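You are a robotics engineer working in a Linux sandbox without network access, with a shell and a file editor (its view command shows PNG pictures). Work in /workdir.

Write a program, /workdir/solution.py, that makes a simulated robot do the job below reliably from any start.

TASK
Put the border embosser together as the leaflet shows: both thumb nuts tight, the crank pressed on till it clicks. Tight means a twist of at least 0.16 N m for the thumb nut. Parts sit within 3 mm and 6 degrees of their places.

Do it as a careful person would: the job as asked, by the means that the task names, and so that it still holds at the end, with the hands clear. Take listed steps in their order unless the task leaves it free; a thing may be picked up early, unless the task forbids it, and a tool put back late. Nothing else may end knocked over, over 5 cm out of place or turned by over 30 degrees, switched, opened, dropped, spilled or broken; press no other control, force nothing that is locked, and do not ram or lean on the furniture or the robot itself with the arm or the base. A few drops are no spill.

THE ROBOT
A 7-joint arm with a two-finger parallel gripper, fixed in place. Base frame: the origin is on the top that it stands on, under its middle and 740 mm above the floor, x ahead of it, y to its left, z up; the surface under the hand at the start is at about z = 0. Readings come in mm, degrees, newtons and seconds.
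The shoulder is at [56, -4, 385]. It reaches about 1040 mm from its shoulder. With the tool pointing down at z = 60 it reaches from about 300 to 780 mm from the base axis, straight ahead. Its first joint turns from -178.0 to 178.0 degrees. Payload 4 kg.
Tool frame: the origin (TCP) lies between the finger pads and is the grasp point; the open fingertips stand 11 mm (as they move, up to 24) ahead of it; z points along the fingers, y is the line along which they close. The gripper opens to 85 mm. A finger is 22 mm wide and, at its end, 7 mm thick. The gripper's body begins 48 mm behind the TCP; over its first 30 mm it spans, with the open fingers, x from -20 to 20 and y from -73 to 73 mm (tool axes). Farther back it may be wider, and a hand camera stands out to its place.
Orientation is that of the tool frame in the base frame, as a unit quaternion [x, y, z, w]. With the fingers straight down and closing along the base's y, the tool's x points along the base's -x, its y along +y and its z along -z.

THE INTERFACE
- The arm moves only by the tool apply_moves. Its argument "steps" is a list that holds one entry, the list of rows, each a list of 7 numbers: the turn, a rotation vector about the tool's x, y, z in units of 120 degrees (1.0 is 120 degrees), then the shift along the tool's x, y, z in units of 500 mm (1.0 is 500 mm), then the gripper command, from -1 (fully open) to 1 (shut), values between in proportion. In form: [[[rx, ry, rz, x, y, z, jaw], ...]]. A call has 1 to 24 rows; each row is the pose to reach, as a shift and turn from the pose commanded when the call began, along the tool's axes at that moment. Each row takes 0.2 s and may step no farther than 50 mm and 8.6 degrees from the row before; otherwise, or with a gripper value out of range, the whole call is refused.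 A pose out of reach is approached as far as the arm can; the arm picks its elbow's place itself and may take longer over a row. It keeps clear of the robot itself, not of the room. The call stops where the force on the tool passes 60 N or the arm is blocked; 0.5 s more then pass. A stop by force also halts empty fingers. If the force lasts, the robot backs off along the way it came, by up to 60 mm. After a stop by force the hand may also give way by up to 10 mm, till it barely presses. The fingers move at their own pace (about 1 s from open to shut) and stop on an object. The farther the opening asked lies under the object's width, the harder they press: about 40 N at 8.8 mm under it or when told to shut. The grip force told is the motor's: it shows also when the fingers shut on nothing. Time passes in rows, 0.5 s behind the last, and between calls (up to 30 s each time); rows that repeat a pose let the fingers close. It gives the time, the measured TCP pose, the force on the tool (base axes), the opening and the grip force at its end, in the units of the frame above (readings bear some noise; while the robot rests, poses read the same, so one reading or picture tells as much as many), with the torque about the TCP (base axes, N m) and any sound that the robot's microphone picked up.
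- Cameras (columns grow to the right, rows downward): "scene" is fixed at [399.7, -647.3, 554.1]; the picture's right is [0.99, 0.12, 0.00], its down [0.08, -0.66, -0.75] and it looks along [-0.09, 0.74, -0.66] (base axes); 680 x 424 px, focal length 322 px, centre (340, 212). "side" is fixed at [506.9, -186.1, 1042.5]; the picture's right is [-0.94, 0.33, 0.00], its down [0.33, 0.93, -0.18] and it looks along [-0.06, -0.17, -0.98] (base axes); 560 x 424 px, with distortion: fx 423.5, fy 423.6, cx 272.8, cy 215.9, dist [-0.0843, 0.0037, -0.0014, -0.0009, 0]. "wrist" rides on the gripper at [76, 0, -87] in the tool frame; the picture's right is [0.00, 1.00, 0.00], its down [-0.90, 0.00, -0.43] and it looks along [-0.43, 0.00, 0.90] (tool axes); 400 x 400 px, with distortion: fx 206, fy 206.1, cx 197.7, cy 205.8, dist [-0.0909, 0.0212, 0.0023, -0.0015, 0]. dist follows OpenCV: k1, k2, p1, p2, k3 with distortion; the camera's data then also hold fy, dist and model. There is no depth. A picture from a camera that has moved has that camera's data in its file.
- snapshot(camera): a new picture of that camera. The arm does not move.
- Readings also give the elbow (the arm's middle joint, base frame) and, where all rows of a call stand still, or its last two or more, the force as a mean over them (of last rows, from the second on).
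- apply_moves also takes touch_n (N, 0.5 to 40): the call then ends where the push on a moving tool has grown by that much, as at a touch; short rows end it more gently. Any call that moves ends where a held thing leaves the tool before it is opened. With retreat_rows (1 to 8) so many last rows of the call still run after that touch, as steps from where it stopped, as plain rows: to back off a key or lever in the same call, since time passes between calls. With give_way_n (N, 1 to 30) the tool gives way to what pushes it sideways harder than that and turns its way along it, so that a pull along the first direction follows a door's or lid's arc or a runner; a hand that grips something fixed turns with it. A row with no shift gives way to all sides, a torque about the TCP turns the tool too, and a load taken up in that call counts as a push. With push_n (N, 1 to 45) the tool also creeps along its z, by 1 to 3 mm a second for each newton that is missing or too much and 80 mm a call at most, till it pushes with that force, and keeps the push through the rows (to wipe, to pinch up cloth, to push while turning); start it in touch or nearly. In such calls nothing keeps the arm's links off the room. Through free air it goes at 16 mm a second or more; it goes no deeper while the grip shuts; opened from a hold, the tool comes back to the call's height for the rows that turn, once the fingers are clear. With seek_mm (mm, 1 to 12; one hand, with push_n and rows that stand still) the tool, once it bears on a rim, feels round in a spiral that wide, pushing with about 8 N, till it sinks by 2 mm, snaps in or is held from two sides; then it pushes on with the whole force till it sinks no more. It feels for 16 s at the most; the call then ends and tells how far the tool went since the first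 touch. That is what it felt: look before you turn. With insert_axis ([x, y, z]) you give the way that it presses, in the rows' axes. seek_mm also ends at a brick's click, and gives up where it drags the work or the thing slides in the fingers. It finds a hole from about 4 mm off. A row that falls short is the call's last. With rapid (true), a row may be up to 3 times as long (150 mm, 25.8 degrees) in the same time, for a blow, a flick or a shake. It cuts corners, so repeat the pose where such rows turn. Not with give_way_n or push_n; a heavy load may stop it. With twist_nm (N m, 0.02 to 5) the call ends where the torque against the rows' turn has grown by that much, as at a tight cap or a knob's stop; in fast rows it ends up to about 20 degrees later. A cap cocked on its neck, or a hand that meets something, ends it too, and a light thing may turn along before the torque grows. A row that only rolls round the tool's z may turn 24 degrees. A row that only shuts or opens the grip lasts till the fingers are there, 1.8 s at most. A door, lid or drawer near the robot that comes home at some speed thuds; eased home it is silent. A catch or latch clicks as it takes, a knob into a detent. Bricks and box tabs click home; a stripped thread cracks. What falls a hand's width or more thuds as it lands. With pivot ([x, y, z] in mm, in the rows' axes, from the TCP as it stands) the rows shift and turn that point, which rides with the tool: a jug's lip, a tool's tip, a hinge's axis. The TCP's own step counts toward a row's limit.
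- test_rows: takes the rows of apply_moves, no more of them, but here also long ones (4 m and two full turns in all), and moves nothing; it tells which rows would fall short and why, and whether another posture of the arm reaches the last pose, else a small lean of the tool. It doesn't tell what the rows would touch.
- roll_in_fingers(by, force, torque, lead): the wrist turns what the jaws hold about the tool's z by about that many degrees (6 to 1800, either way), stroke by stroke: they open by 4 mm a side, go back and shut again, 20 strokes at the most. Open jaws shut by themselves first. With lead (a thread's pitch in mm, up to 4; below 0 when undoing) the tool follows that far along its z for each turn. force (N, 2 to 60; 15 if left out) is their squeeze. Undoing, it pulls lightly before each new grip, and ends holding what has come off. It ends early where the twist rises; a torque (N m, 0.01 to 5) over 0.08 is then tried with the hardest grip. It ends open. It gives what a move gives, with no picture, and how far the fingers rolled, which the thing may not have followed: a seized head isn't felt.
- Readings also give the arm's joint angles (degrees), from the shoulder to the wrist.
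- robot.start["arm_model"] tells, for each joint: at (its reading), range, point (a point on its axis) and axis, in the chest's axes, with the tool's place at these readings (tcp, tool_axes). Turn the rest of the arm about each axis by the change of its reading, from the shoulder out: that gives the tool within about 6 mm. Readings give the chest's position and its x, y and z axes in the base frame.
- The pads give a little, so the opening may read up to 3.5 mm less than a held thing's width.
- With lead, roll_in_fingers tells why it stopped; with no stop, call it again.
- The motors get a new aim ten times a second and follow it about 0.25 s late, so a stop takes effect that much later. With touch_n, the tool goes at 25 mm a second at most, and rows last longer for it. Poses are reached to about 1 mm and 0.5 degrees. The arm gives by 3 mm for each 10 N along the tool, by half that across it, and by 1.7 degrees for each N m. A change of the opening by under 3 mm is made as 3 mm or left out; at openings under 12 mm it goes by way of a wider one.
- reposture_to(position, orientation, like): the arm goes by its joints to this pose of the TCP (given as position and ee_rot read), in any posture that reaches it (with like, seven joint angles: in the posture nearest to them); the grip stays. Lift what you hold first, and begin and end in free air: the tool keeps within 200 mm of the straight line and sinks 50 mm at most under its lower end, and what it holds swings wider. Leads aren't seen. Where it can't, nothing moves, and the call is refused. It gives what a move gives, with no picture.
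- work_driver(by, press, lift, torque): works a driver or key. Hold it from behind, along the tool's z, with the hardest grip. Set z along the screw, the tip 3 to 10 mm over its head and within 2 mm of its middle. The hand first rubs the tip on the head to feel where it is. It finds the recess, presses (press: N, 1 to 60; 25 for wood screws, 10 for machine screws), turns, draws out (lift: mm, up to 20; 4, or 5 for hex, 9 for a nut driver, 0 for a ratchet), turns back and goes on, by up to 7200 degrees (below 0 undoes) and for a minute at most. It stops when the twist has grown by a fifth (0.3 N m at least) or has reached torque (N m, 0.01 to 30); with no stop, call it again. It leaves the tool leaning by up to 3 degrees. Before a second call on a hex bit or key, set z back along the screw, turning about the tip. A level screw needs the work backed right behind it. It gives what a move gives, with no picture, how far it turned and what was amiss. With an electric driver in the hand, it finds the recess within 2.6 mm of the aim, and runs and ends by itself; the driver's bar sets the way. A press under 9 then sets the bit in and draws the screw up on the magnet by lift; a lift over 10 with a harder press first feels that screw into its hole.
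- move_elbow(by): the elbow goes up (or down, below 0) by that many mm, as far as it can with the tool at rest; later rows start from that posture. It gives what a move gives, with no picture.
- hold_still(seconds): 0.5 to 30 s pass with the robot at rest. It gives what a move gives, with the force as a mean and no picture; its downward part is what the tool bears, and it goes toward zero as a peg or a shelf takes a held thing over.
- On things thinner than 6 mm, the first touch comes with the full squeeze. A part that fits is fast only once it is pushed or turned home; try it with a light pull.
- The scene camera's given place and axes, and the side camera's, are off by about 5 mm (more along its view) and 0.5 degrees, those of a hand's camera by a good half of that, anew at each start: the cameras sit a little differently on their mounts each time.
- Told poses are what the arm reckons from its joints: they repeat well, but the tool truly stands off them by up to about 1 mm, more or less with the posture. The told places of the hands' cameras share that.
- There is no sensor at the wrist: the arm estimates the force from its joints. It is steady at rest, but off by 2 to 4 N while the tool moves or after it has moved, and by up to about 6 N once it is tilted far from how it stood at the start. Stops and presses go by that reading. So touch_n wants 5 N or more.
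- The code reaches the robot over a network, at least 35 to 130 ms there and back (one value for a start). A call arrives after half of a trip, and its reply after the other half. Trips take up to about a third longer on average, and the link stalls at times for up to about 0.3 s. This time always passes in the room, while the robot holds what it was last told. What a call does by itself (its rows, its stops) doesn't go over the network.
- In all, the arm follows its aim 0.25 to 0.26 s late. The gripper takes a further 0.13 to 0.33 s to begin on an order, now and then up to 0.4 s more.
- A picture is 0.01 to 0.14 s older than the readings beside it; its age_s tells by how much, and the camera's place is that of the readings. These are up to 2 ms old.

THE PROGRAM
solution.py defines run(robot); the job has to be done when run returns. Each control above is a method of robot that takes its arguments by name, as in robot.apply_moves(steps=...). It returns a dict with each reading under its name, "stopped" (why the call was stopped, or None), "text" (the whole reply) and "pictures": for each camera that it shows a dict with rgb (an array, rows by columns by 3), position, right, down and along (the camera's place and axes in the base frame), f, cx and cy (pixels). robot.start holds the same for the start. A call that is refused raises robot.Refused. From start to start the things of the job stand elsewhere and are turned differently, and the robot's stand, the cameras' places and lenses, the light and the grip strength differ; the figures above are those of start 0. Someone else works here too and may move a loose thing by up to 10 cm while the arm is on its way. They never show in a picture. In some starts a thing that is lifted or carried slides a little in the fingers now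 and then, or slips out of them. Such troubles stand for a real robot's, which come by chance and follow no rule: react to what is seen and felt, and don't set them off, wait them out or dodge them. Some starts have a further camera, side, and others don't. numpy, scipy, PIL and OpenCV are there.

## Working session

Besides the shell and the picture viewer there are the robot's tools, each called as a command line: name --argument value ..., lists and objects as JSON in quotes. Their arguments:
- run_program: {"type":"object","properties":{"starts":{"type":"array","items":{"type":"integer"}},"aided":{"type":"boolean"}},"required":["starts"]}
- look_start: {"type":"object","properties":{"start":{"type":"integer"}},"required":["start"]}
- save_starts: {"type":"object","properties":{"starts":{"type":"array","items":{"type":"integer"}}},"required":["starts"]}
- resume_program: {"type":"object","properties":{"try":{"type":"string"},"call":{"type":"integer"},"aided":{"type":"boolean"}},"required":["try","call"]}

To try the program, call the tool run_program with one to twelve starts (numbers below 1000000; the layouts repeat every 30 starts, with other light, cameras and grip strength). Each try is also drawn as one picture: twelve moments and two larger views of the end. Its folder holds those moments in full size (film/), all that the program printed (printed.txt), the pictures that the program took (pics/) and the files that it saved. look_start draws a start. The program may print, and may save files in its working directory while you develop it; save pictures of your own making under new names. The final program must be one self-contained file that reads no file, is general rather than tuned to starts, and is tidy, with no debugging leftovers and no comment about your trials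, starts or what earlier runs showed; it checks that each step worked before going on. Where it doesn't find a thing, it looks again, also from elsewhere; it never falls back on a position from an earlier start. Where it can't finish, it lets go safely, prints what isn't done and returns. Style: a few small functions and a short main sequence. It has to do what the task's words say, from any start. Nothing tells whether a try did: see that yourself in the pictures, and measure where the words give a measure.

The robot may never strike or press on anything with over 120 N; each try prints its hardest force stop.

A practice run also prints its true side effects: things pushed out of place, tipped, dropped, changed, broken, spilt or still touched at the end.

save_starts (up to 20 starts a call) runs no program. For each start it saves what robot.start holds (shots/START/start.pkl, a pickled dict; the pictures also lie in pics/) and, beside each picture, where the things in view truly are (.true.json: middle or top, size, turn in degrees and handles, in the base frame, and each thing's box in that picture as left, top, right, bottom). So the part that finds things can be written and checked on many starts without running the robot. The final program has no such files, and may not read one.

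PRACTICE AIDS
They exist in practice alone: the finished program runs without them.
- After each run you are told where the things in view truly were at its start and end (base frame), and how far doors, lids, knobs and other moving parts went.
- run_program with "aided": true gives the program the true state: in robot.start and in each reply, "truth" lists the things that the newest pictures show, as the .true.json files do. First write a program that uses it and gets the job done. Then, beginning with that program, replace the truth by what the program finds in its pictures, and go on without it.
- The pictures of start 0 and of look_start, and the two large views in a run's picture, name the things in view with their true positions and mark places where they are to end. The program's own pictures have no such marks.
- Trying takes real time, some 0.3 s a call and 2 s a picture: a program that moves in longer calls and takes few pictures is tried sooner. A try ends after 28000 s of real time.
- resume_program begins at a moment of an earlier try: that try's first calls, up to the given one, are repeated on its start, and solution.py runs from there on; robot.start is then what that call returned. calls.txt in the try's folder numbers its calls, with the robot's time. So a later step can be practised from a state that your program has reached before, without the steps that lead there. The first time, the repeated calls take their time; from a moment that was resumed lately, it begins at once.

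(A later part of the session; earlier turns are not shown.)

```bash
cd /workdir && cat src/f_room.py src/g_table.py
```

```text
# ---------------------------------------------------------------- room to move

@functools.cache
def hand_points(opening):
    """Points all over the hand, in tool axes."""
    boxes = [Box(*(low + high)[:2] / 2, *(high - low)[:2], low[2], high[2]) for low, high in hand_boxes(opening)]
    return np.vstack([surface(box, gap) for box, gap in zip(boxes, (3, 5, 8, 8) * 2 + (10,) * 6)])


class Relief:
    """The height of the things round a point, each grown sideways by a margin."""

    def __init__(self, things, centre, margin, cell=1.0, count=800):
        self.corner, self.cell, self.count = np.asarray(centre)[:2] - cell * count / 2, cell, count
        heights = np.zeros(count * count, np.float32)
        for each in things:
            if np.linalg.norm((each.middle - centre)[:2]) < each.shape.radius + cell * count / 2:
                points = apply(each.pose, each.shape.skin)
                np.maximum.at(heights, self.cells(points[:, 0], points[:, 1]), points[:, 2].astype(np.float32))
        heights = heights.reshape(count, count)
        heights[[0, -1]] = heights[:, [0, -1]] = 0
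        size = 2 * max(1, round(margin / cell)) + 1
        self.heights = cv2.dilate(heights, cv2.getStructuringElement(cv2.MORPH_ELLIPSE, (size, size)))

    def cells(self, x, y):
        row, column = (np.clip((value - low) / self.cell, 0, self.count - 1).astype(int)
                       for value, low in zip((x, y), self.corner))
        return row * self.count + column

    def under(self, points):
        return self.heights.take(self.cells(points[..., 0], points[..., 1]))

    def clearance(self, points):
        """The least height of the points above the relief; they run along the last axis but one."""
        return (points[..., 2] - self.under(points)).min(-1)


def about_shoulder(angle):
    return shift(*SHOULDER) @ spin(z=angle) @ shift(*-SHOULDER)


def way_over(relief, start, goal, load, lowest):
    """Poses that swing round the shoulder from above the start to above the goal.

    They keep the load's points clear of the relief and no lower than lowest, and rise and sink only once.
    """
    first, last = bearing(start), bearing(goal)
    ends = about_shoulder(-first) @ start, about_shoulder(-last) @ goal
    count = int(max(len(between(*ends, 20, 6)), abs(last - first) / 2, 2))
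    way = [about_shoulder(first + share * (last - first)) @ part_way(*ends, share) for share in np.linspace(0, 1, count + 1)]
    points = np.array([apply(each, load) for each in way])
    lifts = np.maximum(12 - relief.clearance(points), lowest - points[..., 2].min(1))
    needs = np.array([each[2, 3] for each in way]) + lifts
    ramp = needs - lifts
    needs = np.maximum(maximum_filter1d(needs, 5), ramp)
    heights = np.minimum(np.maximum.accumulate(needs), np.maximum.accumulate(needs[::-1])[::-1])
    return [shift(z=height - each[2, 3]) @ each for each, height in zip(way, heights)]


# ---------------------------------------------------------------- what is on the table

def find_kit(views):
    """Rough poses of the board with the base and the plate on it, the likeliest first."""
    for view in views:
        view.expect([])
    places = []
    for point in spots(views, "teal", np.eye(4), np.arange(-300, 1000, 8), np.arange(-900, 900, 8), [24], 4, 4):
        turns = [pose((*point[:2], MAT_TOP), (0, 0, yaw)) for yaw in range(0, 360, 15)]
        places.append(narrow_down(LAID_OUT, views, search(LAID_OUT, views, turns, grid(100, 10))[0], (30, 12)))
    return search(LAID_OUT, views, places, np.zeros((1, 3))) if places else []


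class Table:
    """The things found so far, and where they are."""

    def __init__(self, frame):
        self.board, self.blocks, self.base = (Thing(shape, frame) for shape in (BOARD, BLOCKS, BASE))
        self.leaflet = Thing(LEAFLET_ROOM, frame)
        self.room = [Thing(WALL_TOPS, frame), Thing(ROBOT, np.eye(4))]
        self.fitted, self.loose = {}, [Thing(PLATE, frame @ HOLDERS[0].place)]

    @property
    def parts(self):
        return [*self.fitted.values(), *self.loose]

    @property
    def park(self):
        """A tool pose high over the kit."""
        out = (self.board.middle - SHOULDER) * (1, 1, 0)
        return downward(SHOULDER + unit(out) * np.clip(np.linalg.norm(out), 400, 560) - 45 * UP)

    def things(self, but=None):
        return [each for each in (self.board, self.blocks, self.base, self.leaflet, *self.room, *self.parts) if each is not but]

    def show(self, views, but=None):
        """Tells the views what else they hold."""
        for view in views:
            view.expect(self.things(but))

    def nearest_views(self, views, point, but=None):
        """Up to three views that show the point, the nearest first."""
        showing = [view for view in views if view.at(view.clear, view.project(point))
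                   and not any(each.hides(point[None], view.pose[:3, 3])[0] for each in self.things(but))]
        return sorted(showing, key=lambda view: np.linalg.norm(view.pose[:3, 3] - point))[:3]

    def missing(self, kind):
        return STOCK[kind] - sum(each.shape is kind for each in self.parts)

    def mat_colour(self, views):
        points = apply(self.board.pose, BOARD.patches[:, :3])
        return np.median(np.vstack([view.at(view.image, pixels)[view.at(view.clear, pixels) > 0]
                                    for view in views for pixels in [view.project(points)]]), axis=0)

    def find_board(self, views):
        self.show(views, self.blocks)
        place = refine(BLOCKS, views, narrow_down(BLOCKS, views, self.board.pose, (30, 4), (6, 1)), LEVEL)
        self.board.pose = self.blocks.pose = place

    def find_leaflet(self, views):
        self.show(views, self.leaflet)
        lean = shift(z=-MAT_TOP) @ spin(x=63.2)
        place = narrow_down(LEAFLET, views, self.board.pose @ shift(y=150) @ lean, (100, 24), (40, 12), (12, 3))
        self.leaflet = Thing(LEAFLET, refine(LEAFLET, views, place, LEVEL))

    def find_base(self, views):
        """Measures the base anew, with all that is fitted to it; tells whether the views show it."""
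        self.show(views, self.base)
        place = refine(BASE, views, self.base.pose, LEVEL + np.eye(6) / 2, (3, 2, 1.5))
        if rate(BASE, views, place) < 0.3:
            place = refine(BASE, views, narrow_down(BASE, views, place, (110, 40), (30, 12), (8, 3)), LEVEL)
        self.base.share = rate(BASE, views, place)
        if self.base.share > 0.2:
            change = levelled(place, MAT_TOP) @ inverse(self.base.pose)
            for each in (self.base, *self.fitted.values()):
                each.pose = change @ each.pose
        return self.base.share > 0.2

    def floors(self, kind, point):
        """The heights at which a part near this point may lie."""
        heights = Relief([self.board, self.blocks, self.base, *self.fitted.values()], point, 1, count=int(2 * kind.radius) + 20).heights
        levels, counts = np.unique(np.round(heights[4:-4, 4:-4] * 2) / 2, return_counts=True)
        levels = levels[counts > 60].tolist()
        return levels + [MAT_TOP / 2] * (0 in levels and MAT_TOP in levels)

    def fit(self, kind, views, point, guesses=()):
        """The likeliest pose of such a part with its paint near the point."""
        floors = self.floors(kind, point)
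        places = search(kind, views, [shift(*point[:2]) @ rest for rest in kind.rests], grid(40 if kind is PLATE else 18, 2, floors))
        upright = next(place for place in places if tilt_of(place) < 1)
        fits = [refine(kind, views, place, FREE) for place in (*guesses, *places[:5])]
        standing = [upright] + [levelled(place, min(floors, key=lambda height: abs(height - place[2, 3])))
                                for place in fits if tilt_of(place) < 12][:2]
        bonuses = [0] * len(fits) + [0.06] * len(standing)
        fits += [refine(kind, views, place, LEVEL) for place in standing]
        shares = np.array([rate(kind, views, place) for place in fits])
        best = np.argmax(shares + bonuses)
        return Thing(kind, fits[best], shares[best])

    def candidates(self, kind, views):
        """What may be further parts of a kind, the likeliest first."""
        self.show(views)
        parts = []
        for point in spots(views, kind.paint, self.board.pose, np.arange(-560, 560, 3), np.arange(-240, 340, 3),
                           (16, 28, 52, 84), 8 if kind is PLATE else 1.7, self.missing(kind) + 6):
            near = self.nearest_views(views, point)
            if near:
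                parts.append(self.fit(kind, near, point))
        return sorted((each for each in parts if each.share > 0.12), key=lambda each: -each.share)

    def is_new(self, part):
        """Whether the part is clear of the base and the known parts."""
        return ((abs(apply(inverse(self.base.pose), part.middle)) > (82, 46, 13.5)).any()
                and all(np.linalg.norm(part.middle - each.middle) > 13 for each in self.parts))

    def review(self, part, views):
        """Fits a loose part anew, or forgets it; tells whether it is there."""
        self.show(views, part)
        found = self.fit(part.shape, views, apply(part.pose, part.shape.mark), [part.pose])
        part.pose, part.share = found.pose, found.share
        self.loose.remove(part)
        if part.share > 0.22 and self.is_new(part):
            self.loose.append(part)
        return part in self.loose

    def is_gone(self, part, views):
        """Whether the views show the part's place well, and little of the part in it."""
        views = self.nearest_views(views, part.middle, part)
        if not views:
            return False
        self.show(views, part)
        place = refine(part.shape, views, part.pose, LEVEL + np.eye(6), (2, 1.5))
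        found, shown, _ = sum(view.rate(part.shape, place) for view in views)
        return shown > 800 and found < 0.12 * shown

    def sits(self, part, place, views):
        """Whether the part is at this place, and not a little above it."""
        self.show(views, part)
        kind = part.shape
        fits = [refine(kind, views, shift(z=lift) @ place, LEVEL * 0.1 + FREE, (3, 2, 1.5)) for lift in (0, 3.5)]
        part.share, part.pose = max(((rate(kind, views, each), each) for each in fits), key=lambda each: each[0])
        off = part.middle - apply(place, kind.middle)
        return part.share > 0.18 and np.linalg.norm(off[:2]) < 2.5 and abs(off[2]) < 2.2

    def free_spots(self, part):
        """Level poses on the mat with room all round, within easy reach."""
        points = apply(self.board.pose, lattice(range(-300, 301, 10), range(-160, 61, 10), [0]))
        others = np.vstack([apply(each.pose, each.shape.points)
                            for each in (self.blocks, self.base, *self.loose) if each is not part])
        room = cKDTree(others[:, :2]).query(points[:, :2])[0]
        worth = (np.minimum(room, 60) - abs(np.linalg.norm((points - SHOULDER)[:, :2], axis=1) - 470) / 12
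                 - np.linalg.norm(points - part.middle, axis=1) / 40)
        out = []
        for k in np.argsort(-worth):
            if len(out) < 3 and room[k] > part.shape.radius + 8 and all(np.linalg.norm(points[k] - each) > 60 for each in out):
                out.append(points[k])
        return [pose(point, (0, 0, heading(point - SHOULDER))) for point in out]


def find_held(kind, view, tool, held):
    """Where a part lies in the fingers (tool axes), given where it lay; it may have slid down."""
    stiffness = np.diag((1.5, 2, 0.7, 10, 1.5, 10)) @ np.kron(np.eye(2), tool[:3, :3].T)
    slid = search(kind, [view], [tool @ held], lattice([0], [0], np.arange(-12, 4, 1.0)))[0]
    places = [refine(kind, [view], place, stiffness, (2.5, 2, 1.5)) for place in (tool @ held, slid)]
    shares = [rate(kind, [view], place) + bonus for place, bonus in zip(places, (0.03, 0))]
    return inverse(tool) @ places[np.argmax(shares)]
```

```bash
cd /workdir && cat src/h_plan.py
```

```text
# ---------------------------------------------------------------- how to take a part

Goal = collections.namedtuple("Goal", "seat host cost")
Stance = collections.namedtuple("Stance", "cost turn gap goal")
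Plan = collections.namedtuple("Plan", "cost width grip pick put")
MARGINS = ((4, 7, 0), (2, 4.5, 0.7), (1, 2.5, 2))  # room beside the hand, gap at each pad, cost


@functools.cache
def grips(kind, holds):
    """Ways to hold a part: pitch, width, tool poses in the part's axes that differ by a shift, and their costs."""
    out = []
    for pitch in sorted(range(-175, 176, 7), key=abs):
        for x, low, high, width, turn in kind.holds[:holds]:
            tool = spin(y=180 + pitch)
            tips = lattice(range(-12, 13, 2), [0], np.arange(low - 10.5, high + 11, 1 if high - low < 20 else 2))
            line = (lattice([0], [0], steps(low, high, 0.5)) - tips[:, None]) @ tool[:3, :3]
            on_pad = (abs(line[..., 0]) < 10) & (line[..., 2] < -0.3) & (line[..., 2] > -36)
            length = on_pad.mean(1) * (high - low)
            aside, deep = (abs((line * on_pad[..., None]).sum(1))[:, ::2] / np.maximum(on_pad.sum(1), 1)[:, None]).T
            costs = abs(pitch) / 15 + 3 * (1 - np.minimum(length / min(22, high - low), 1)) + aside / 4 + deep / 100
            keep = length > min(9, 0.55 * (high - low))
            out.append((pitch, width, np.array([shift(x) @ spin(z=turn) @ shift(*tip) @ tool @ shift(z=-tip_depth(width))
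                                                for tip in tips[keep]]), costs[keep]))
    return out


class Site:
    """A part at a pose among the other things: where it is taken or where it is put."""

    def __init__(self, kind, place, others, flips, goal=None):
        self.place, self.goal = place, goal
        self.things, self.reliefs = [*others, Thing(kind, place)], {}
        self.wide = Relief(others, place[:3, 3], 64, 8, 150)
        level = 0 if kind.period or tilt_of(place) < 3 else heading(place[2, :2])
        self.turns = [spin(z=level + yaw) @ flip for yaw in range(0, 360, kind.period or 15) for flip in flips]

    def relief(self, margin):
        if margin not in self.reliefs:
            self.reliefs[margin] = Relief(self.things, self.place[:3, 3], margin)
        return self.reliefs[margin]

    def stances(self, width, tools):
        """For each of the grips, the cheapest way to stand the hand there."""
        best = [Stance(np.inf, None, None, None)] * len(tools)
        for cost, turn in sorted(self.within_reach(tools[len(tools) // 2]), key=lambda each: each[0]):
            placed = self.place @ turn @ tools
            for margin, gap, extra in MARGINS:
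                open_to = [k for k, each in enumerate(best) if each.cost > cost + extra]
                hand = hand_points(width + 2 * gap) + (0, 0, tip_depth(width) - tip_depth(width + 2 * gap))
                points = hand @ placed[0, :3, :3].T + placed[open_to, None, :3, 3]
                for k in np.compress(self.relief(margin).clearance(points) > 1.2, open_to):
                    best[k] = Stance(cost + extra, turn, gap, self.goal)
        return best

    def within_reach(self, grip):
        for turn in self.turns:
            tool = self.place @ turn @ grip
            lean, wrist = 180 - tilt_of(tool), apply(tool, (0, 0, -WRIST))
            if (lean < 72 and abs(tool[2, 1]) < 0.5 and all(reachable(shift(z=lift) @ tool) for lift in (0, 50, 110))
                    and self.wide.clearance(np.linspace(wrist, elbow_for(wrist), 9)[:6]) > 55):
                yield (lean / 45) ** 2 + 3 * abs(tool[2, 1]) + (roll_of(tool) / 130) ** 2, turn


def best_plan(options, here, targets, steepest, jitter):
    """The cheapest grip that suits both the part's place and one of the targets."""
    best = Plan(np.inf, *[None] * 4)
    for pitch, width, tools, costs in options:
        if abs(pitch) > steepest or abs(pitch) / 15 > best.cost:
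            break
        picks = here.stances(width, tools)
        usable = [k for k, pick in enumerate(picks) if costs[k] + pick.cost < best.cost]
        for target in targets if usable else ():
            luck = jitter() + target.goal.cost
            for k, put in zip(usable, target.stances(width, tools[usable])):
                cost = costs[k] + picks[k].cost + put.cost + luck
                if cost < best.cost:
                    best = Plan(cost, width, tools[k], picks[k], put)
    return best if best.grip is not None else None


def halfway_goals(table, part):
    """Places to put a part down for a new grip: upright ones, and ones where it lies."""
    kind, spots_ = part.shape, [inverse(table.board.pose) @ each for each in table.free_spots(part)]
    turns = [spin(z=yaw) for yaw in range(0, kind.period or 1, 45)]
    upright = ([seat for seat in HOLDERS if seat.kind is kind]
               or [Seat(kind, spot @ turn) for spot in spots_ for turn in turns])
    roll = 0 if not kind.period else heading(-part.pose[2, :2] * (1, -1)) if 45 < tilt_of(part.pose) < 135 else 90
    lying = [[Goal(Seat(kind, spot @ shift(z=1.5) @ kind.resting(spin(z=yaw) @ spin(y=tilt) @ spin(z=roll))), table.board, 0)
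              for spot in spots_[:2] for yaw in (80, -80, 55, -55)]
             for tilt in ((100, 180) if tilt_of(part.pose) > 135 else (90,))]
    return [Goal(seat, table.board, (kind is CRANK) * abs(heading(seat.place[:3, 0])) / 150) for seat in upright], *lying


def plan_move(table, part, seat, jitter):
    """How to take a part and where to put it: in its seat if one grip will do, else halfway there."""
    kind, others = part.shape, table.things(part)
    here = Site(kind, part.pose, others, kind.flips)
    direct = [Goal(seat, table.base, 0)] if seat else []
    for goals in (direct, *halfway_goals(table, part)):
        holds, steepest = (2, 22) if goals is direct else (None, 180)
        targets = [Site(kind, goal.host.pose @ goal.seat.place, others, [np.eye(4)], goal) for goal in goals]
        plan = best_plan(grips(kind, holds), here, targets, steepest, jitter) if targets else None
        if plan:
            return plan
    return None


def vantage(table, point, spots_, load, start):
    """Tool poses, turned alike, that have the point at these places in tool axes and in plain view."""
    relief = Relief(table.things(), point, 15, 4, 250)
    across = np.cross(unit((point - SHOULDER) * (1, 1, 0)), UP)
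    marks = point + grid(8, 8)
    options = []
    for lean, roll in itertools.product((0, 15, -15, 30, 45), range(-120, 121, 30)):
        turn = spin(*across * lean) @ shift(*-point) @ downward(point, roll)
        tools = [shift(*point) @ turn @ shift(*-np.array(spot)) for spot in spots_]
        lifts = [max(0, 12 - relief.clearance(apply(tool, load)), CRUISE - apply(tool, load)[:, 2].min()) for tool in tools]
        tools = [shift(z=lift) @ tool for lift, tool in zip(lifts, tools)]
        if all(map(reachable, tools)):
            hidden = np.mean([np.any([each.hides(marks, apply(tool, EYE)) for each in table.things()
                                      if np.linalg.norm(each.middle - point) > 12], axis=0) for tool in tools])
            options.append((abs(lean) / 15 + max(lifts) / 30 + 6 * hidden + abs(roll - roll_of(start)) / 120 + abs(roll) / 200, tools))
    return min(options, key=lambda each: each[0])[1] if options else []
```

```bash
cd /workdir && cat src/i_work.py src/j_job.py hooks.py
```

```text
# ---------------------------------------------------------------- looking and handling

FAR, NEAR = [(-50, 0, 190)], [(-20, -45, 110), (-20, 45, 110)]  # where a thing is kept, in tool axes, to look at it


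class Worker:
    """The arm with its wrist camera, and what it knows of the table."""

    def __init__(self, robot):
        self.robot, self.arm = robot, Arm(robot)
        self.camera = Camera(robot.start["pictures"]["wrist"], self.arm.pose[:3, 3])
        self.table, self.chance = None, np.random.default_rng(0)

    def look(self):
        self.arm.settle()
        return View(self.robot.snapshot(camera="wrist")["pictures"]["wrist"], self.camera, self.arm.pose, self.arm.opening)

    def travel(self, goal, part=None, held=None):
        """Goes over all things to the goal, or to as far above it as they require."""
        arm = self.arm
        load = hand_points(round(max(arm.jaws, arm.opening)))
        if part:
            load = np.vstack([load, apply(held, part.shape.points)])
        relief = Relief(self.table.things(part), self.table.board.middle, 15, 4, 500)
        for last_try in (False, True):
            way = way_over(relief, arm.pose, goal, load, CARRY if part else CRUISE)
            rows = between(arm.pose, way[0]) + [way[0]] + thinned(way, 45) + [way[-1]]
            if not arm.twisted and arm.can_follow(rows):
                break
            if last_try:
                raise Failed("a place is out of reach")
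            arm.recentre(self.table.park)
        if not arm.follow(rows):
            raise Failed("the arm was stopped on its way")

    def look_at(self, point, spots_):
        self.arm.jaws = OPEN
        tools = vantage(self.table, point, spots_, hand_points(OPEN), self.arm.pose)
        views = []
        for tool in sorted(tools, key=lambda each: distance(each, self.arm.pose)):
            self.travel(tool)
            views.append(self.look())
        return views

    def find_table(self):
        """Finds the kit in the start's pictures, or else in new ones, and checks it from above."""
        views = [View(each, Camera(each, each["position"])) for each in self.robot.start["pictures"].values()]
        over = self.arm.pose[:3, 3] * (1, 1, 0) + 380 * UP
        for roll in (0, 120, -120, None):
            for frame in find_kit(views)[:2]:
                self.table = Table(frame)
                self.arm.recentre(self.table.park)
                view = self.look()
                self.table.show([view], self.table.base)
                self.table = Table(narrow_down(BASE, [view], frame, (50, 12), (12, 4)))
                self.camera.gains = MAT_COLOUR / self.table.mat_colour([view])
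                if self.table.find_base([self.look()]):
                    return
            if roll is not None:
                self.arm.recentre(downward(over, roll))
                views = [self.look()]
        raise Failed("the kit was not found")

    def learn_camera(self):
        """Looks at the base from four sides to learn how the wrist camera sits and sees colours."""
        base, views = self.table.base.pose, []
        for roll, pitch, place in ((-100, 0, (-60, -25, 117)), (0, 12, (0, 0, 150)), (0, 0, (0, -70, 117)), (100, 0, (60, -25, 117))):
            self.travel(downward(apply(base, place), roll) @ spin(y=pitch))
            views.append(self.look())
        self.table = Table(calibrate(self.camera, views, base))
        self.camera.gains = MAT_COLOUR / self.table.mat_colour(views)

    def survey(self):
        """Pictures of the whole board and the table round it, each time from a little elsewhere."""
        points = lattice((-120, 90), range(-360, 361, 180), [0])[:, [1, 0, 2]][[0, 1, 2, 3, 4, 9, 8, 7, 6, 5]]
        points[:, :2] += self.chance.uniform(-30, 30, 2)
        return [view for point in apply(self.table.board.pose, points) for view in self.look_at(point, FAR)]

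    def take_stock(self):
        """Forgets the parts that are gone and looks for all that are missing."""
        table, views = self.table, self.survey()
        if table.leaflet.shape is LEAFLET_ROOM:
            table.find_leaflet(views)
            table.find_board(views)
        table.find_base(table.nearest_views(views, table.base.middle, table.base) or views)
        table.loose = [part for part in table.loose if not table.is_gone(part, views)]
        doubtful = []
        for kind in STOCK:
            for part in table.candidates(kind, views) if table.missing(kind) else ():
                if table.missing(kind) and table.is_new(part):
                    (table.loose if part.share > 0.42 else doubtful).append(part)
        tried = []
        for part in sorted(doubtful, key=lambda each: -each.share):
            if table.missing(part.shape) and table.is_new(part) and all(
                    np.linalg.norm(part.middle - middle) > 13 or kind is not part.shape for kind, middle in tried):
                tried.append((part.shape, part.middle))
                table.loose.append(part)
                self.inspect(part)

    def get_ready(self):
        self.find_table()
        self.learn_camera()
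        self.take_stock()

    def inspect(self, part):
        """Measures a loose part and its neighbours from close by; tells whether it is there."""
        views = self.look_at(part.middle, NEAR)
        for other in list(self.table.loose):
            if other is not part and np.linalg.norm(other.middle - part.middle) < 45 + other.shape.radius:
                if len(self.table.nearest_views(views, other.middle, other)) == 2:
                    self.table.review(other, views)
        return self.table.review(part, views)

    def locate(self, kind):
        """A loose part of this kind, measured from close by."""
        for _ in range(4):
            for part in sorted(self.table.loose, key=lambda each: tilt_of(each.pose) / 100 - each.share):
                if part.shape is kind and part in self.table.loose and self.inspect(part):
                    return part
            self.take_stock()
        raise Failed(f"no {kind.name} was found")

    def pick(self, part, plan):
        """Grips the part; returns its pose in tool axes."""
        arm, kind = self.arm, part.shape
        part.pose = part.pose @ plan.pick.turn
        self.travel(part.pose @ plan.grip)
        view = self.look()
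        if self.table.is_gone(part, [view]):
            raise Failed(f"the {kind.name} is no longer there")
        part.pose = refine(kind, [view], part.pose, LEVEL + np.eye(6) * 2, (2, 1.5))
        tool = part.pose @ plan.grip
        arm.jaws = plan.width + 2 * plan.pick.gap
        arm.follow([shift(z=arm.pose[2, 3] - tool[2, 3]) @ tool] * 3)
        arm.follow(between(arm.pose, tool, 10) + [tool], touch_n=8)
        if distance(arm.pose, tool) > 2.5:
            raise Failed(f"the fingers met something above the {kind.name}")
        arm.grip(plan.width - 9)
        if abs(arm.opening - plan.width + 0.7) > 2.5:
            raise Failed(f"the fingers did not close on the {kind.name}")
        held = inverse(plan.grip)
        return shift(*(inverse(arm.pose) @ part.pose - held)[:3, 3] * (1, 0, 1)) @ held

    def put(self, part, held, stance):
        """Carries the held part to the stance's goal and lowers it home."""
        arm, (seat, host, _) = self.arm, stance.goal
        aim = lambda: host.pose @ seat.place @ stance.turn @ inverse(held)
        aside = shift(*host.pose[:3, 0] * seat.aside)
        hover = aside @ shift(z=seat.depth + 8 + 25 * bool(seat.aside))
        self.travel(hover @ aim(), part, held)
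        for _ in range(3):
            if not arm.follow(between(arm.pose, hover @ aim(), 10), touch_n=8) or not arm.holding:
                raise Failed(f"the {part.shape.name} did not get to its place")
            view = self.look()
            self.table.show([view], part)
            held = find_held(part.shape, view, arm.pose, held)
            part.pose = arm.pose @ held
            if host is self.table.base:
                self.table.find_base([view])
            if self.lower(aim(), seat, aside):
                part.pose = arm.pose @ held
                return
            arm.move(shift(z=seat.depth + 4) @ aim(), 8)
        raise Failed(f"the {part.shape.name} did not go in")

    def lower(self, tool, seat, aside):
        """Lowers the tool till it touches, and feels for the hole if that is too early; tells whether it got there."""
        arm, mouth = self.arm, shift(z=seat.depth + 4) @ tool
        above = lambda: arm.pose[2, 3] - tool[2, 3]
        rows = between(arm.pose, aside @ mouth, 6) + [aside @ mouth, mouth, mouth] + between(mouth, shift(z=-3) @ tool, 4)
        arm.follow(rows, touch_n=7)
        allowed = min(4.5, 0.6 * seat.depth) or 8
        if seat.depth and above() > allowed and arm.holding:
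            arm.follow([arm.pose] * 3, push_n=12, seek_mm=4, insert_axis=(-arm.pose[2, :3]).tolist())
        return arm.holding and above() < allowed

    def let_go(self, opening):
        """Opens the fingers where they are and draws them straight up."""
        arm = self.arm
        arm.grip(max(opening, arm.opening))
        arm.move(shift(z=max(45, 125 - arm.pose[2, 3])) @ arm.pose, 12)
        arm.jaws = OPEN

    def move_part(self, part, plan):
        """Takes the part to the plan's goal; if it will not go there, it is put back."""
        gap = plan.pick.gap
        try:
            held = self.pick(part, plan)
            source = self.arm.pose
            try:
                self.arm.rise(12, 6)
                self.put(part, held, plan.put)
                gap = plan.put.gap
            except Failed:
                if self.arm.holding:
                    self.travel(source, part, held)
                    self.arm.move(source, 6, touch_n=7)
                part.pose = self.arm.pose @ held
                raise
        finally:
            self.let_go(plan.width + 2 * gap)

    def confirm(self, part, place):
        """Looks whether the part sits at this place on the base; till the plate is on, parts may also get lost."""
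        table = self.table
        views = self.look_at(apply(table.base.pose @ place, part.shape.middle), NEAR)
        table.find_base(views)
        if all(each.shape is not PLATE for each in (part, *table.fitted.values())):
            table.fitted = {number: each for number, each in table.fitted.items() if not table.is_gone(each, views)}
        if table.sits(part, table.base.pose @ place, views):
            part.pose = table.base.pose @ place
            return True
        return False

    def stand_back(self):
        self.let_go(self.arm.opening)
        self.arm.recentre(self.table.park)


# ---------------------------------------------------------------- the job

def fill_seat(worker, number):
    """Brings a part into this seat, by way of other places where it needs a new grip; returns the part."""
    table, seat = worker.table, SEATS[number]
    trouble = None
    for _ in range(12):
        try:
            part = worker.locate(seat.kind)
            plan = plan_move(table, part, seat, lambda: worker.chance.uniform(0, 1.5) if trouble else 0)
            if not plan:
                raise Failed(f"there is no way to take the {seat.kind.name}")
            worker.move_part(part, plan)
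            if plan.put.goal.seat is seat and worker.confirm(part, seat.place):
                table.loose.remove(part)
                table.fitted[number] = part
                return part
        except Failed as error:
            trouble = error
    raise Failed(f"the {seat.kind.name} is not in its place ({trouble})")


def twist_stroke(arm, centre):
    """Grips the nut hard, turns it till it stops or the wrist is at its end, and lets go.

    Returns the twist felt, plus 0.2 N m if the stroke was stopped by it.
    """
    def at(roll):
        return downward(centre - UP * PITCH * (130 - roll) / 360, roll)
    arm.jaws = 38
    arm.follow([downward(centre, roll) for roll in np.linspace(roll_of(arm.pose), 130, 14)] + [at(130)])
    arm.grip(19)
    if abs(arm.opening - 27.5) > 2.5:
        raise Failed("a thumb nut is not on its stud")
    free = arm.follow([at(roll) for roll in np.linspace(130, -115, 14)[1:]], twist_nm=0.4)
    arm.follow([at(roll_of(arm.pose) - turn) for turn in range(3, 19, 3)])
    loaded = arm.reply["moment"][2]
    arm.grip(38)
    return loaded - arm.reply["moment"][2] + 0.2 * (not free)


def tighten(worker, nut, seat):
    """Screws the nut down till the pads slip on it, at about 0.3 N m."""
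    arm, home = worker.arm, shift(z=-NUT_RUN) @ seat.place
    for _ in range(3):
        centre = apply(worker.table.base.pose @ home, (0, 0, 4.5 + tip_depth(28)))
        worker.travel(downward(centre))
        arm.jaws, twists = 38, []
        if arm.move(downward(centre), 10, touch_n=8):
            while len(twists) < 18 and sum(twists[-4:]) < 1.0:
                twists.append(twist_stroke(arm, centre))
        worker.let_go(38)
        if worker.confirm(nut, home) and sum(twists[-4:]) > 0.6:
            return
    raise Failed("a thumb nut is not tight")


def press_crank(worker, crank, seat):
    """Presses on the hub with shut fingers till the crank clicks."""
    arm, home, clicked = worker.arm, shift(z=-CRANK_RUN) @ seat.place, False
    for push in (35, 42, 45):
        tool = downward(apply(worker.table.base.pose @ home, (0, 0, 17.2 + tip_depth(0))))
        arm.grip(0)
        worker.travel(tool)
        arm.follow([shift(z=arm.pose[2, 3] - tool[2, 3]) @ tool] + between(shift(z=20) @ tool, tool, 4), touch_n=8)
        arm.follow([arm.pose] * 12, push_n=push)
        clicked = clicked or "click" in arm.reply["text"]
        worker.let_go(0)
        if worker.confirm(crank, home) and clicked:
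            return
    raise Failed("the crank has not clicked home")


def assemble(worker):
    """Fills the seats in the leaflet's order, going back to any that has lost its part."""
    for _ in range(len(SEATS) + 6):
        number = min(set(range(len(SEATS))) - set(worker.table.fitted))
        part = fill_seat(worker, number)
        if part.shape is NUT:
            tighten(worker, part, SEATS[number])
        if part.shape is CRANK:
            return press_crank(worker, part, SEATS[number])
    raise Failed("the parts do not stay in their places")


def run(robot):
    worker = Worker(robot)
    try:
        worker.get_ready()
        assemble(worker)
    except (Failed, robot.Refused) as error:
        print("The embosser is not finished:", error)
    if worker.table:
        worker.stand_back()


# ================= development hooks
import builtins,pickle,time,traceback,os
np.set_printoptions(precision=1,suppress=True,linewidth=220)
def log(*a): builtins.print(*a,file=open('log.txt','a'))
class G: calls=0; truth=[]; w=None; t=0; pics=0; last=None
NAMES={n:v for n,v in list(globals().items()) if isinstance(v,Shape)}
def nm(shape): return next(n for n,v in NAMES.items() if v is shape)
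def side(r):
    w=apply(pose(r['position'],Rotation.from_quat(r['ee_rot']).as_matrix()),(0,0,-WRIST)); return (r['elbow']-SHOULDER)@np.cross(UP,unit((w-SHOULDER)*(1,1,0)))
class Spy:
    def __init__(s,r): s.r=r; s.start=r.start; s.Refused=r.Refused
    def __getattr__(s,n):
        def f(**k):
            G.calls+=1
            try: r=getattr(s.r,n)(**k)
            except s.Refused as e: log(f'  #{G.calls} REFUSED',n,e); raise
            G.t=r.get('time_s',G.t)
            if n=='snapshot': G.truth=r.get('truth',[])
            ex={a:b for a,b in r.items() if a not in ('time_s','position','ee_rot','wrist_force','moment','opening','finger_force','joint angles','elbow','chest position','chest axes','text','pictures','truth','stopped','mean force','stops so far') and 'hardest press' not in a and 'joints allow' not in a and 'stopped in' not in a}
            if 'elbow' in r and abs(side(r))>110: log(f'  #{G.calls} ELBOW {side(r):.0f}',r['joint angles'])
            if n=='test_rows':
                if 'every row' not in r['text']: log(f'  #{G.calls} test:',r['text'][:200].replace('\n',' '))
            elif n!='snapshot' and (ex or n=='reposture_to' or r.get('stopped') and 'as much as was asked' not in r['stopped'] and 'torque grew' not in r['stopped']): log(f'  #{G.calls}',n,{a:b for a,b in k.items() if a in('touch_n','push_n','twist_nm')},(r.get('stopped') or '')[:90],ex,'F',r.get('wrist_force'))
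            return r
        return f
def tru(part):
    key={'BRASS':'brass','RUBBER':'rubber'}.get(nm(part.shape),nm(part.shape).lower())
    c=[t for t in G.truth if key in t['name']]
    if not c: return ''
    t=min(c,key=lambda t:np.linalg.norm(t['centre']-part.middle)); return f" [err {part.middle-t['centre']} t{t['tilt']}]"
def desc(p): return f"{nm(p.shape)} {apply(inverse(G.w.table.base.pose),p.middle)} t{tilt_of(p.pose):.0f} s{p.share:.2f}"+tru(p)
def state():
    w=G.w; t=w.table; f=lambda x:(nm(x.shape),x.pose,x.share)
    return dict(mount=w.camera.mount,gains=w.camera.gains,jaws=w.arm.jaws,calls=G.calls,table=t and dict(board=f(t.board),blocks=f(t.blocks),base=f(t.base),leaflet=f(t.leaflet),loose=[f(p) for p in t.loose],fitted={k:f(p) for k,p in t.fitted.items()}))
def restore(d):
    f=lambda x:Thing(NAMES[x[0]],x[1],x[2]); d=d['table']; t=Table(d['board'][1])
    t.board,t.blocks,t.base,t.leaflet=(f(d[k]) for k in('board','blocks','base','leaflet')); t.loose=[f(x) for x in d['loose']]; t.fitted={k:f(x) for k,x in d['fitted'].items()}; return t
def hook(owner,name,after=None,before=None):
    old=owner[name] if isinstance(owner,dict) else getattr(owner,name)
    def new(*a,**k):
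        if before: before(*a,**k)
        try: r=old(*a,**k)
        except Failed as e:
            if not getattr(e,'seen',0): log(f'  #{G.calls} FAILED in {name}: {e}; pos',G.w.arm.pose[:3,3],'op',G.w.arm.opening); e.seen=1
            raise
        if after: after(r,*a,**k)
        return r
    if isinstance(owner,dict): owner[name]=new
    else: setattr(owner,name,new)
def saw(v,w):
    v.n=G.calls; pickle.dump(dict(pic={**v.picture,'rgb':cv2.imencode('.png',v.picture['rgb'])[1]},pose=w.arm.pose,opening=w.arm.opening,truth=G.truth,state=state()),open(f'v{G.calls:04d}.pk','wb'))
def mark(tag):
    def f(w,n=''): pickle.dump(state(),open(f's{G.calls:04d}.pk','wb')); log(f'#{G.calls} t{G.t:.0f} cpu{time.process_time():.0f} == {tag} {n}')
    return f
def planned(pl,table,part,seat,j):
    if not pl: return log('  no plan')
    g=pl.put.goal; log(f"  plan {'seat' if g.host is table.base else 'stage %s t%.0f'%(g.seat.place[:3,3],tilt_of(g.seat.place))} cost {pl.cost:.1f} w{pl.width} tip {apply(pl.grip,(0,0,tip_depth(pl.width)))} lean {180-tilt_of(part.pose@pl.pick.turn@pl.grip):.0f}/{180-tilt_of(g.seat.place@pl.put.turn@pl.grip):.0f} gaps {pl.pick.gap}/{pl.put.gap}")
gl=globals()
hook(Worker,'look',saw)
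for n in ('travel','put','move_part','locate','find_table'): hook(Worker,n)
hook(Worker,'learn_camera',lambda r,w:log('  base',w.table.base.pose[:3,3],'%.1f'%heading(w.table.base.pose[:3,0]),'mount',w.camera.mount[:3,3],turn_of(w.camera.mount),'gains',w.camera.gains.round(2).tolist()))
hook(Worker,'take_stock',lambda r,w:log('  stock:',*[desc(p).split(' [err')[0]+';' for p in w.table.loose],'MISSING',[k.name for k in STOCK if w.table.missing(k)],'leaflet',(inverse(w.table.board.pose)@w.table.leaflet.pose)[:3,3]),mark('stock'))
hook(Table,'review',lambda r,t,p,v:log(f'  #{G.calls} review',desc(p),'' if r else 'REJECTED'))
hook(Table,'is_gone',lambda r,t,p,v:r and log(f'  #{G.calls} GONE',desc(p)))
hook(Table,'sits',lambda r,t,p,place,v:log(f'  #{G.calls} sits',r,p.middle-apply(place,p.shape.middle),'s%.2f'%p.share,tru(Thing(p.shape,place)),'base %.2f'%t.base.share))
hook(Worker,'pick',lambda r,w,p,pl:log(f'  #{G.calls} picked off',(r-inverse(pl.grip))[:3,3],'op',w.arm.opening,w.arm.reply['finger_force']))
hook(gl,'find_held',lambda r,k,v,tool,h:log(f'  #{G.calls} held change',(r-h)[:3,3],'%.1f'%turn_of(r@inverse(h))[1],tru(Thing(k,tool@r))))
hook(Worker,'lower',lambda r,w,tool,seat,aside:log(f'  #{G.calls} lower',r,w.arm.pose[:3,3]-tool[:3,3]))
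hook(gl,'plan_move',planned)
hook(gl,'twist_stroke',lambda r,arm,*a:builtins.print(f' {r:.2f}',end='',file=open('log.txt','a')))
hook(gl,'fill_seat',None,mark('fill_seat'))
for n in ('tighten','press_crank'): hook(gl,n,None,lambda w,p,s,n=n:mark(n)(w))
_init=Worker.__init__
def init(s,robot): _init(s,robot); G.w=s
Worker.__init__=init
def print(*a): log(*a); builtins.print(*a)
_run=run
def run(robot):
    try: _run(Spy(robot))
    except Exception: log(traceback.format_exc())
    log(f'#{G.calls} t{G.t:.0f} cpu{time.process_time():.0f} end')
```

```bash
cd /workdir && cat dev.py ed.py lg.py res.py d19.py && ls runs | tail -30
```

```text
import pickle,glob,os,time,sys
from mont import mont
for _f in sorted(glob.glob('/workdir/src/[a-w]_*.py')): exec(compile(open(_f).read(),_f,'exec'))
np.set_printoptions(precision=2,suppress=True,linewidth=200)
def load(f): return pickle.load(open(f,'rb'))
def mkview(f,cam):
    d=load(f); return View(d['pic'],cam,d['pose'],d['opening'])
def setup(run):
    T=load(run+'/all.tru'); pl=[t for t in T if t['name']=='bridge plate'][0]
    base=pose([*pl['centre'][:2],8],[0,0,pl['yaw']])@shift(y=102)
    d=load(run+'/cal1.pkl'); cam=Camera(d['pic'],d['pose'][:3,3])
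    base=calibrate(cam,[mkview(f'{run}/cal{k}.pkl',cam) for k in range(3)],base)
    return T,cam,base
def crop(view,shape,place,size=250,half=None,text='',extra=()):
    _,q,_,_=view.lines(shape,place); c=(q.min(0)+q.max(0))/2; h=half or max(np.ptp(q,axis=0).max()*.7,12); sc=size/2/h
    im=cv2.warpAffine(view.picture['rgb'][...,::-1],np.array([[sc,0,-sc*(c[0]-h)],[0,sc,-sc*(c[1]-h)]]),(size,size),flags=cv2.INTER_CUBIC)
    for u,ok in zip((q-c+h)*sc,view.at(view.clear,q)): cv2.circle(im,tuple(np.round(u).astype(int)),1,(0,255,0) if ok else (0,0,255),-1)
    for i,l in enumerate(text.split('\n')): cv2.putText(im,l,(2,12+13*i),0,.42,(0,255,255))
    return im
RUNS=sorted(glob.glob('/workdir/runs/00[89]_*'))
SH={'bush':BUSH,'nut':NUT,'brass':BRASS,'rubber':RUBBER,'guide':GUIDE,'sleeve':SLEEVE,'plate':PLATE,'crank':CRANK}
def kind_of(t):
    k=[s for s in SH if s in t['name']]; return k[0] if k else None
def setup2(run):
    f=run+'/setup.pk'
    if os.path.exists(f): return load(f)
    T,cam,base=setup(run); cam2=Camera(*(lambda d:(d['pic'],d['pose'][:3,3]))(load(run+'/cal1.pkl')))
    m0=cam2.mount; V=[mkview(g,cam2) for g in sorted(glob.glob(run+'/cal*.pkl')+glob.glob(run+'/hi*.pkl')+glob.glob(run+'/lo*.pkl'))]
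    base=calibrate(cam2,V,base); pickle.dump((T,cam2.mount,base),open(f,'wb')); return T,cam2.mount,base
def rig(run):
    T,m,base=setup2(run); d=load(run+'/cal1.pkl'); cam=Camera(d['pic'],d['pose'][:3,3]); cam.mount=m; return T,cam,base
NAMES={n:v for n,v in list(globals().items()) if isinstance(v,Shape)}
def nm(shape): return next(n for n,v in NAMES.items() if v is shape)
def restore(d):
    f=lambda x:Thing(NAMES[x[0]],x[1],x[2]); d=d['table']; t=Table(d['board'][1])
    t.board,t.blocks,t.base,t.leaflet=(f(d[k]) for k in('board','blocks','base','leaflet')); t.loose=[f(x) for x in d['loose']]; t.fitted={k:f(x) for k,x in d['fitted'].items()}; return t
def vload(f,cam=None):
    d=load(f); pic={**d['pic'],'rgb':cv2.imdecode(d['pic']['rgb'],1)}
    if cam is None: cam=Camera(pic,d['pose'][:3,3]); cam.mount=d['state']['mount']; cam.gains=d['state']['gains']
    v=View(pic,cam,d['pose'],d['opening']); v.d=d; v.tool=d['pose']; v.n=int(f[-7:-3]); return v
def views_of(run,a=0,b=99999): return [vload(f) for f in sorted(glob.glob(run+'/v*.pk')) if a<=int(f[-7:-3])<=b]
def sheet(V,cols=4,size=400,things=None,out='v/a.png'):
    ims=[]
    for v in V:
        im=cv2.resize(v.picture['rgb'][...,::-1],(size,size),interpolation=cv2.INTER_CUBIC)
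        for t in (things or []):
            if apply(inverse(v.pose),t.middle)[2]>20:
                for q in v.lines(t.shape,t.pose)[1]: cv2.circle(im,tuple(np.round((q+.5)*size/400).astype(int)),0,(0,255,0),-1)
        cv2.putText(im,str(v.n),(3,14),0,.5,(0,255,255)); ims.append(im)
    ims+=[ims[0]*0]*(-len(ims)%cols); cv2.imwrite(out,np.vstack([np.hstack(ims[k:k+cols]) for k in range(0,len(ims),cols)]))
def sub(p,*pairs):
    s=open(p).read()
    for a,b in zip(pairs[::2],pairs[1::2]):
        assert a in s,(p,a); s=s.replace(a,b)
    open(p,'w').write(s)
# condensed view of run logs: only what is unusual
import sys,re,numpy as np
for run in sys.argv[1:]:
    print('=====',run); seat=''; el=[0]
    for l in open(run+'/log.txt'):
        l=l.rstrip(); vec=lambda pat:np.array(re.search(pat+r' ?\[([^\]]*)\]',l)[1].split(),float)
        if '== fill_seat' in l: seat='S'+l.split()[-1]; continue
        if '== stock' in l or '== tighten' in l or '== press' in l or l.startswith('  base'): continue
        if 'ELBOW' in l: el.append(int(l.split('ELBOW')[1].split()[0])); continue
        if 'reposture_to' in l: continue
        l=re.sub(r'stopped in row \d+: |; the commanded[^{]*|the tool went since the first touch|apply_moves| F \[.*','',l)
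        err=np.abs(vec('err')).max() if '[err' in l else 0
        if 'stock:' in l: l='  stock: '+' '.join(x for x in l.split('MISSING')[0][9:].split(';') if not re.search(r' t0 s0\.[3-9]',x))+' MISSING'+l.split('MISSING')[1].split('leaflet')[0]
        elif ' review ' in l:
            T=re.search(r'\] t(\d+)\]',l); t=re.search(r'\] t(\d+) s(\S+)',l)
            if 'REJ' not in l and err<1.6 and (not T or abs(int(T[1])-int(t[1]))<6) and float(t[2])>0.26: continue
        elif 'plan seat' in l and 'gaps 7/7' in l or 'plan seat' in l and float(l.split()[3])<5: continue
        elif 'picked off' in l and np.abs(vec('off')).max()<1.6: continue
        elif 'held change' in l and err<1.6 and np.abs(vec('change')).max()<2: continue
        elif 'lower True' in l and np.abs(vec('True')).max()<2.5: continue
        elif 'sits True' in l and err<1.6 and float(re.search(r' s(\S+)',l.split(']',1)[1])[1])>0.25: continue
        l=re.sub(r' +',' ',l).replace('[ ','[')
        print(seat,l[:int(230)]); seat=''
    print('elbow',min(el),max(el))
# usage: python3 res.py RUN CALL [extra.py]  -> solution.py that resumes from the saved state
import sys,glob,pickle,base64,os
run,call=sys.argv[1],int(sys.argv[2])
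f=f'runs/{run}/s{call:04d}.pk'
d=pickle.load(open(f,'rb')) if os.path.exists(f) else pickle.load(open(f'runs/{run}/v{call:04d}.pk','rb'))['state']
src=''.join(open(f).read() for f in sorted(glob.glob('src/[a-w]_*.py'))+['hooks.py'])
src+=f'''
import base64
ST=pickle.loads(base64.b64decode({base64.b64encode(pickle.dumps(d))!r}))
G.calls={call}
def _rinit(s,robot):
    s.robot,s.arm=robot,Arm(robot); G.w=s
    pic=robot.snapshot(camera='wrist')['pictures']['wrist']
    class R: start=dict(robot.start,pictures=dict(wrist=pic))
    arm=s.arm; _init(s,R); s.robot,s.arm=robot,arm
    s.camera.mount,s.camera.gains,s.arm.jaws,s.table=ST['mount'],ST['gains'],ST['jaws'],restore(ST)
Worker.__init__=_rinit
Worker.get_ready=lambda s:None
'''
for x in sys.argv[3:]: src+=open(x).read()
open('solution.py','w').write(src)
# replay reviews / sits from a run's logs with the present code
from dev import *
import re
for run in sys.argv[1:]:
  files=sorted(glob.glob(run+'/v*.pk')); idx={int(f[-7:-3]):k for k,f in enumerate(files)}; o=[]
  for l in open(run+'/log.txt'):
    m=re.match(r'\s+#(\d+) (review (\w+) \[([^\]]*)\] t(\d+) s(\S+)|sits \w+ \[[^\]]*\] s(\S+))',l)
    if not m or int(m[1])>int(os.environ.get('TO',9999)): continue
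    k=idx[int(m[1])]; V=[vload(f) for f in files[k-1:k+1]]; W=restore(V[1].d['state']); T=V[0].d['truth']+V[1].d['truth']
    if m[3]:
        K=NAMES[m[3]]; c=apply(W.base.pose,np.array(m[4].split(),float)); P=[p for p in W.loose if p.shape is K]
        if not P: continue
        p=min(P,key=lambda p:np.linalg.norm(p.middle-c)); W.review(p,V); s=f"{m[1]} {m[3]} t{m[5]}>{tilt_of(p.pose):.0f} {m[6]}>{p.share:.2f}"
        t=[t for t in T if kind_of(t) and SH[kind_of(t)] is K]
        if t: t=min(t,key=lambda t:np.linalg.norm(t['centre']-p.middle)); s+=f" e{np.linalg.norm(t['centre']-p.middle):.1f} T{t['tilt']}"
        o.append(s)
    else:
        n=len(W.fitted); 
        P=[p for p in W.loose if p.shape is SEATS[n].kind]; p=min(P,key=lambda p:np.linalg.norm(p.middle-W.base.middle))
        W.find_base(V); r=W.sits(p,W.base.pose@SEATS[n].place,V,SEATS[n].play); g=[]
        for q in W.fitted.values():
            vs=W.nearest_views(V,q.middle,q)
            if vs: W.show(vs,q); f,s,h=sum(v.rate(q.shape,refine(q.shape,vs,q.pose,LEVEL+np.eye(6),(2,1.5))) for v in vs); g+=[f"{nm(q.shape)[:2]}{f/s:.2f}"]*int(s>800)
        o.append(f"{m[1]} SITS {nm(p.shape)} {r} {m[7]}>{p.share:.2f} ({' '.join(g)})")
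  print(run,' | '.join(o))
009_start15
009_start2
009_start21
009_start6
009_start9
010_start22
010_start23
011_start22
012_start27
012_start52
012_start57
013_start52
014_start52
015_start52
016_start2
016_start27
017_start0
017_start22
018_start0
018_start22
019_start22
020_start22
021_start0
022_start38
022_start41
022_start47
022_start48
023_start41
024_start41
025_start41
```

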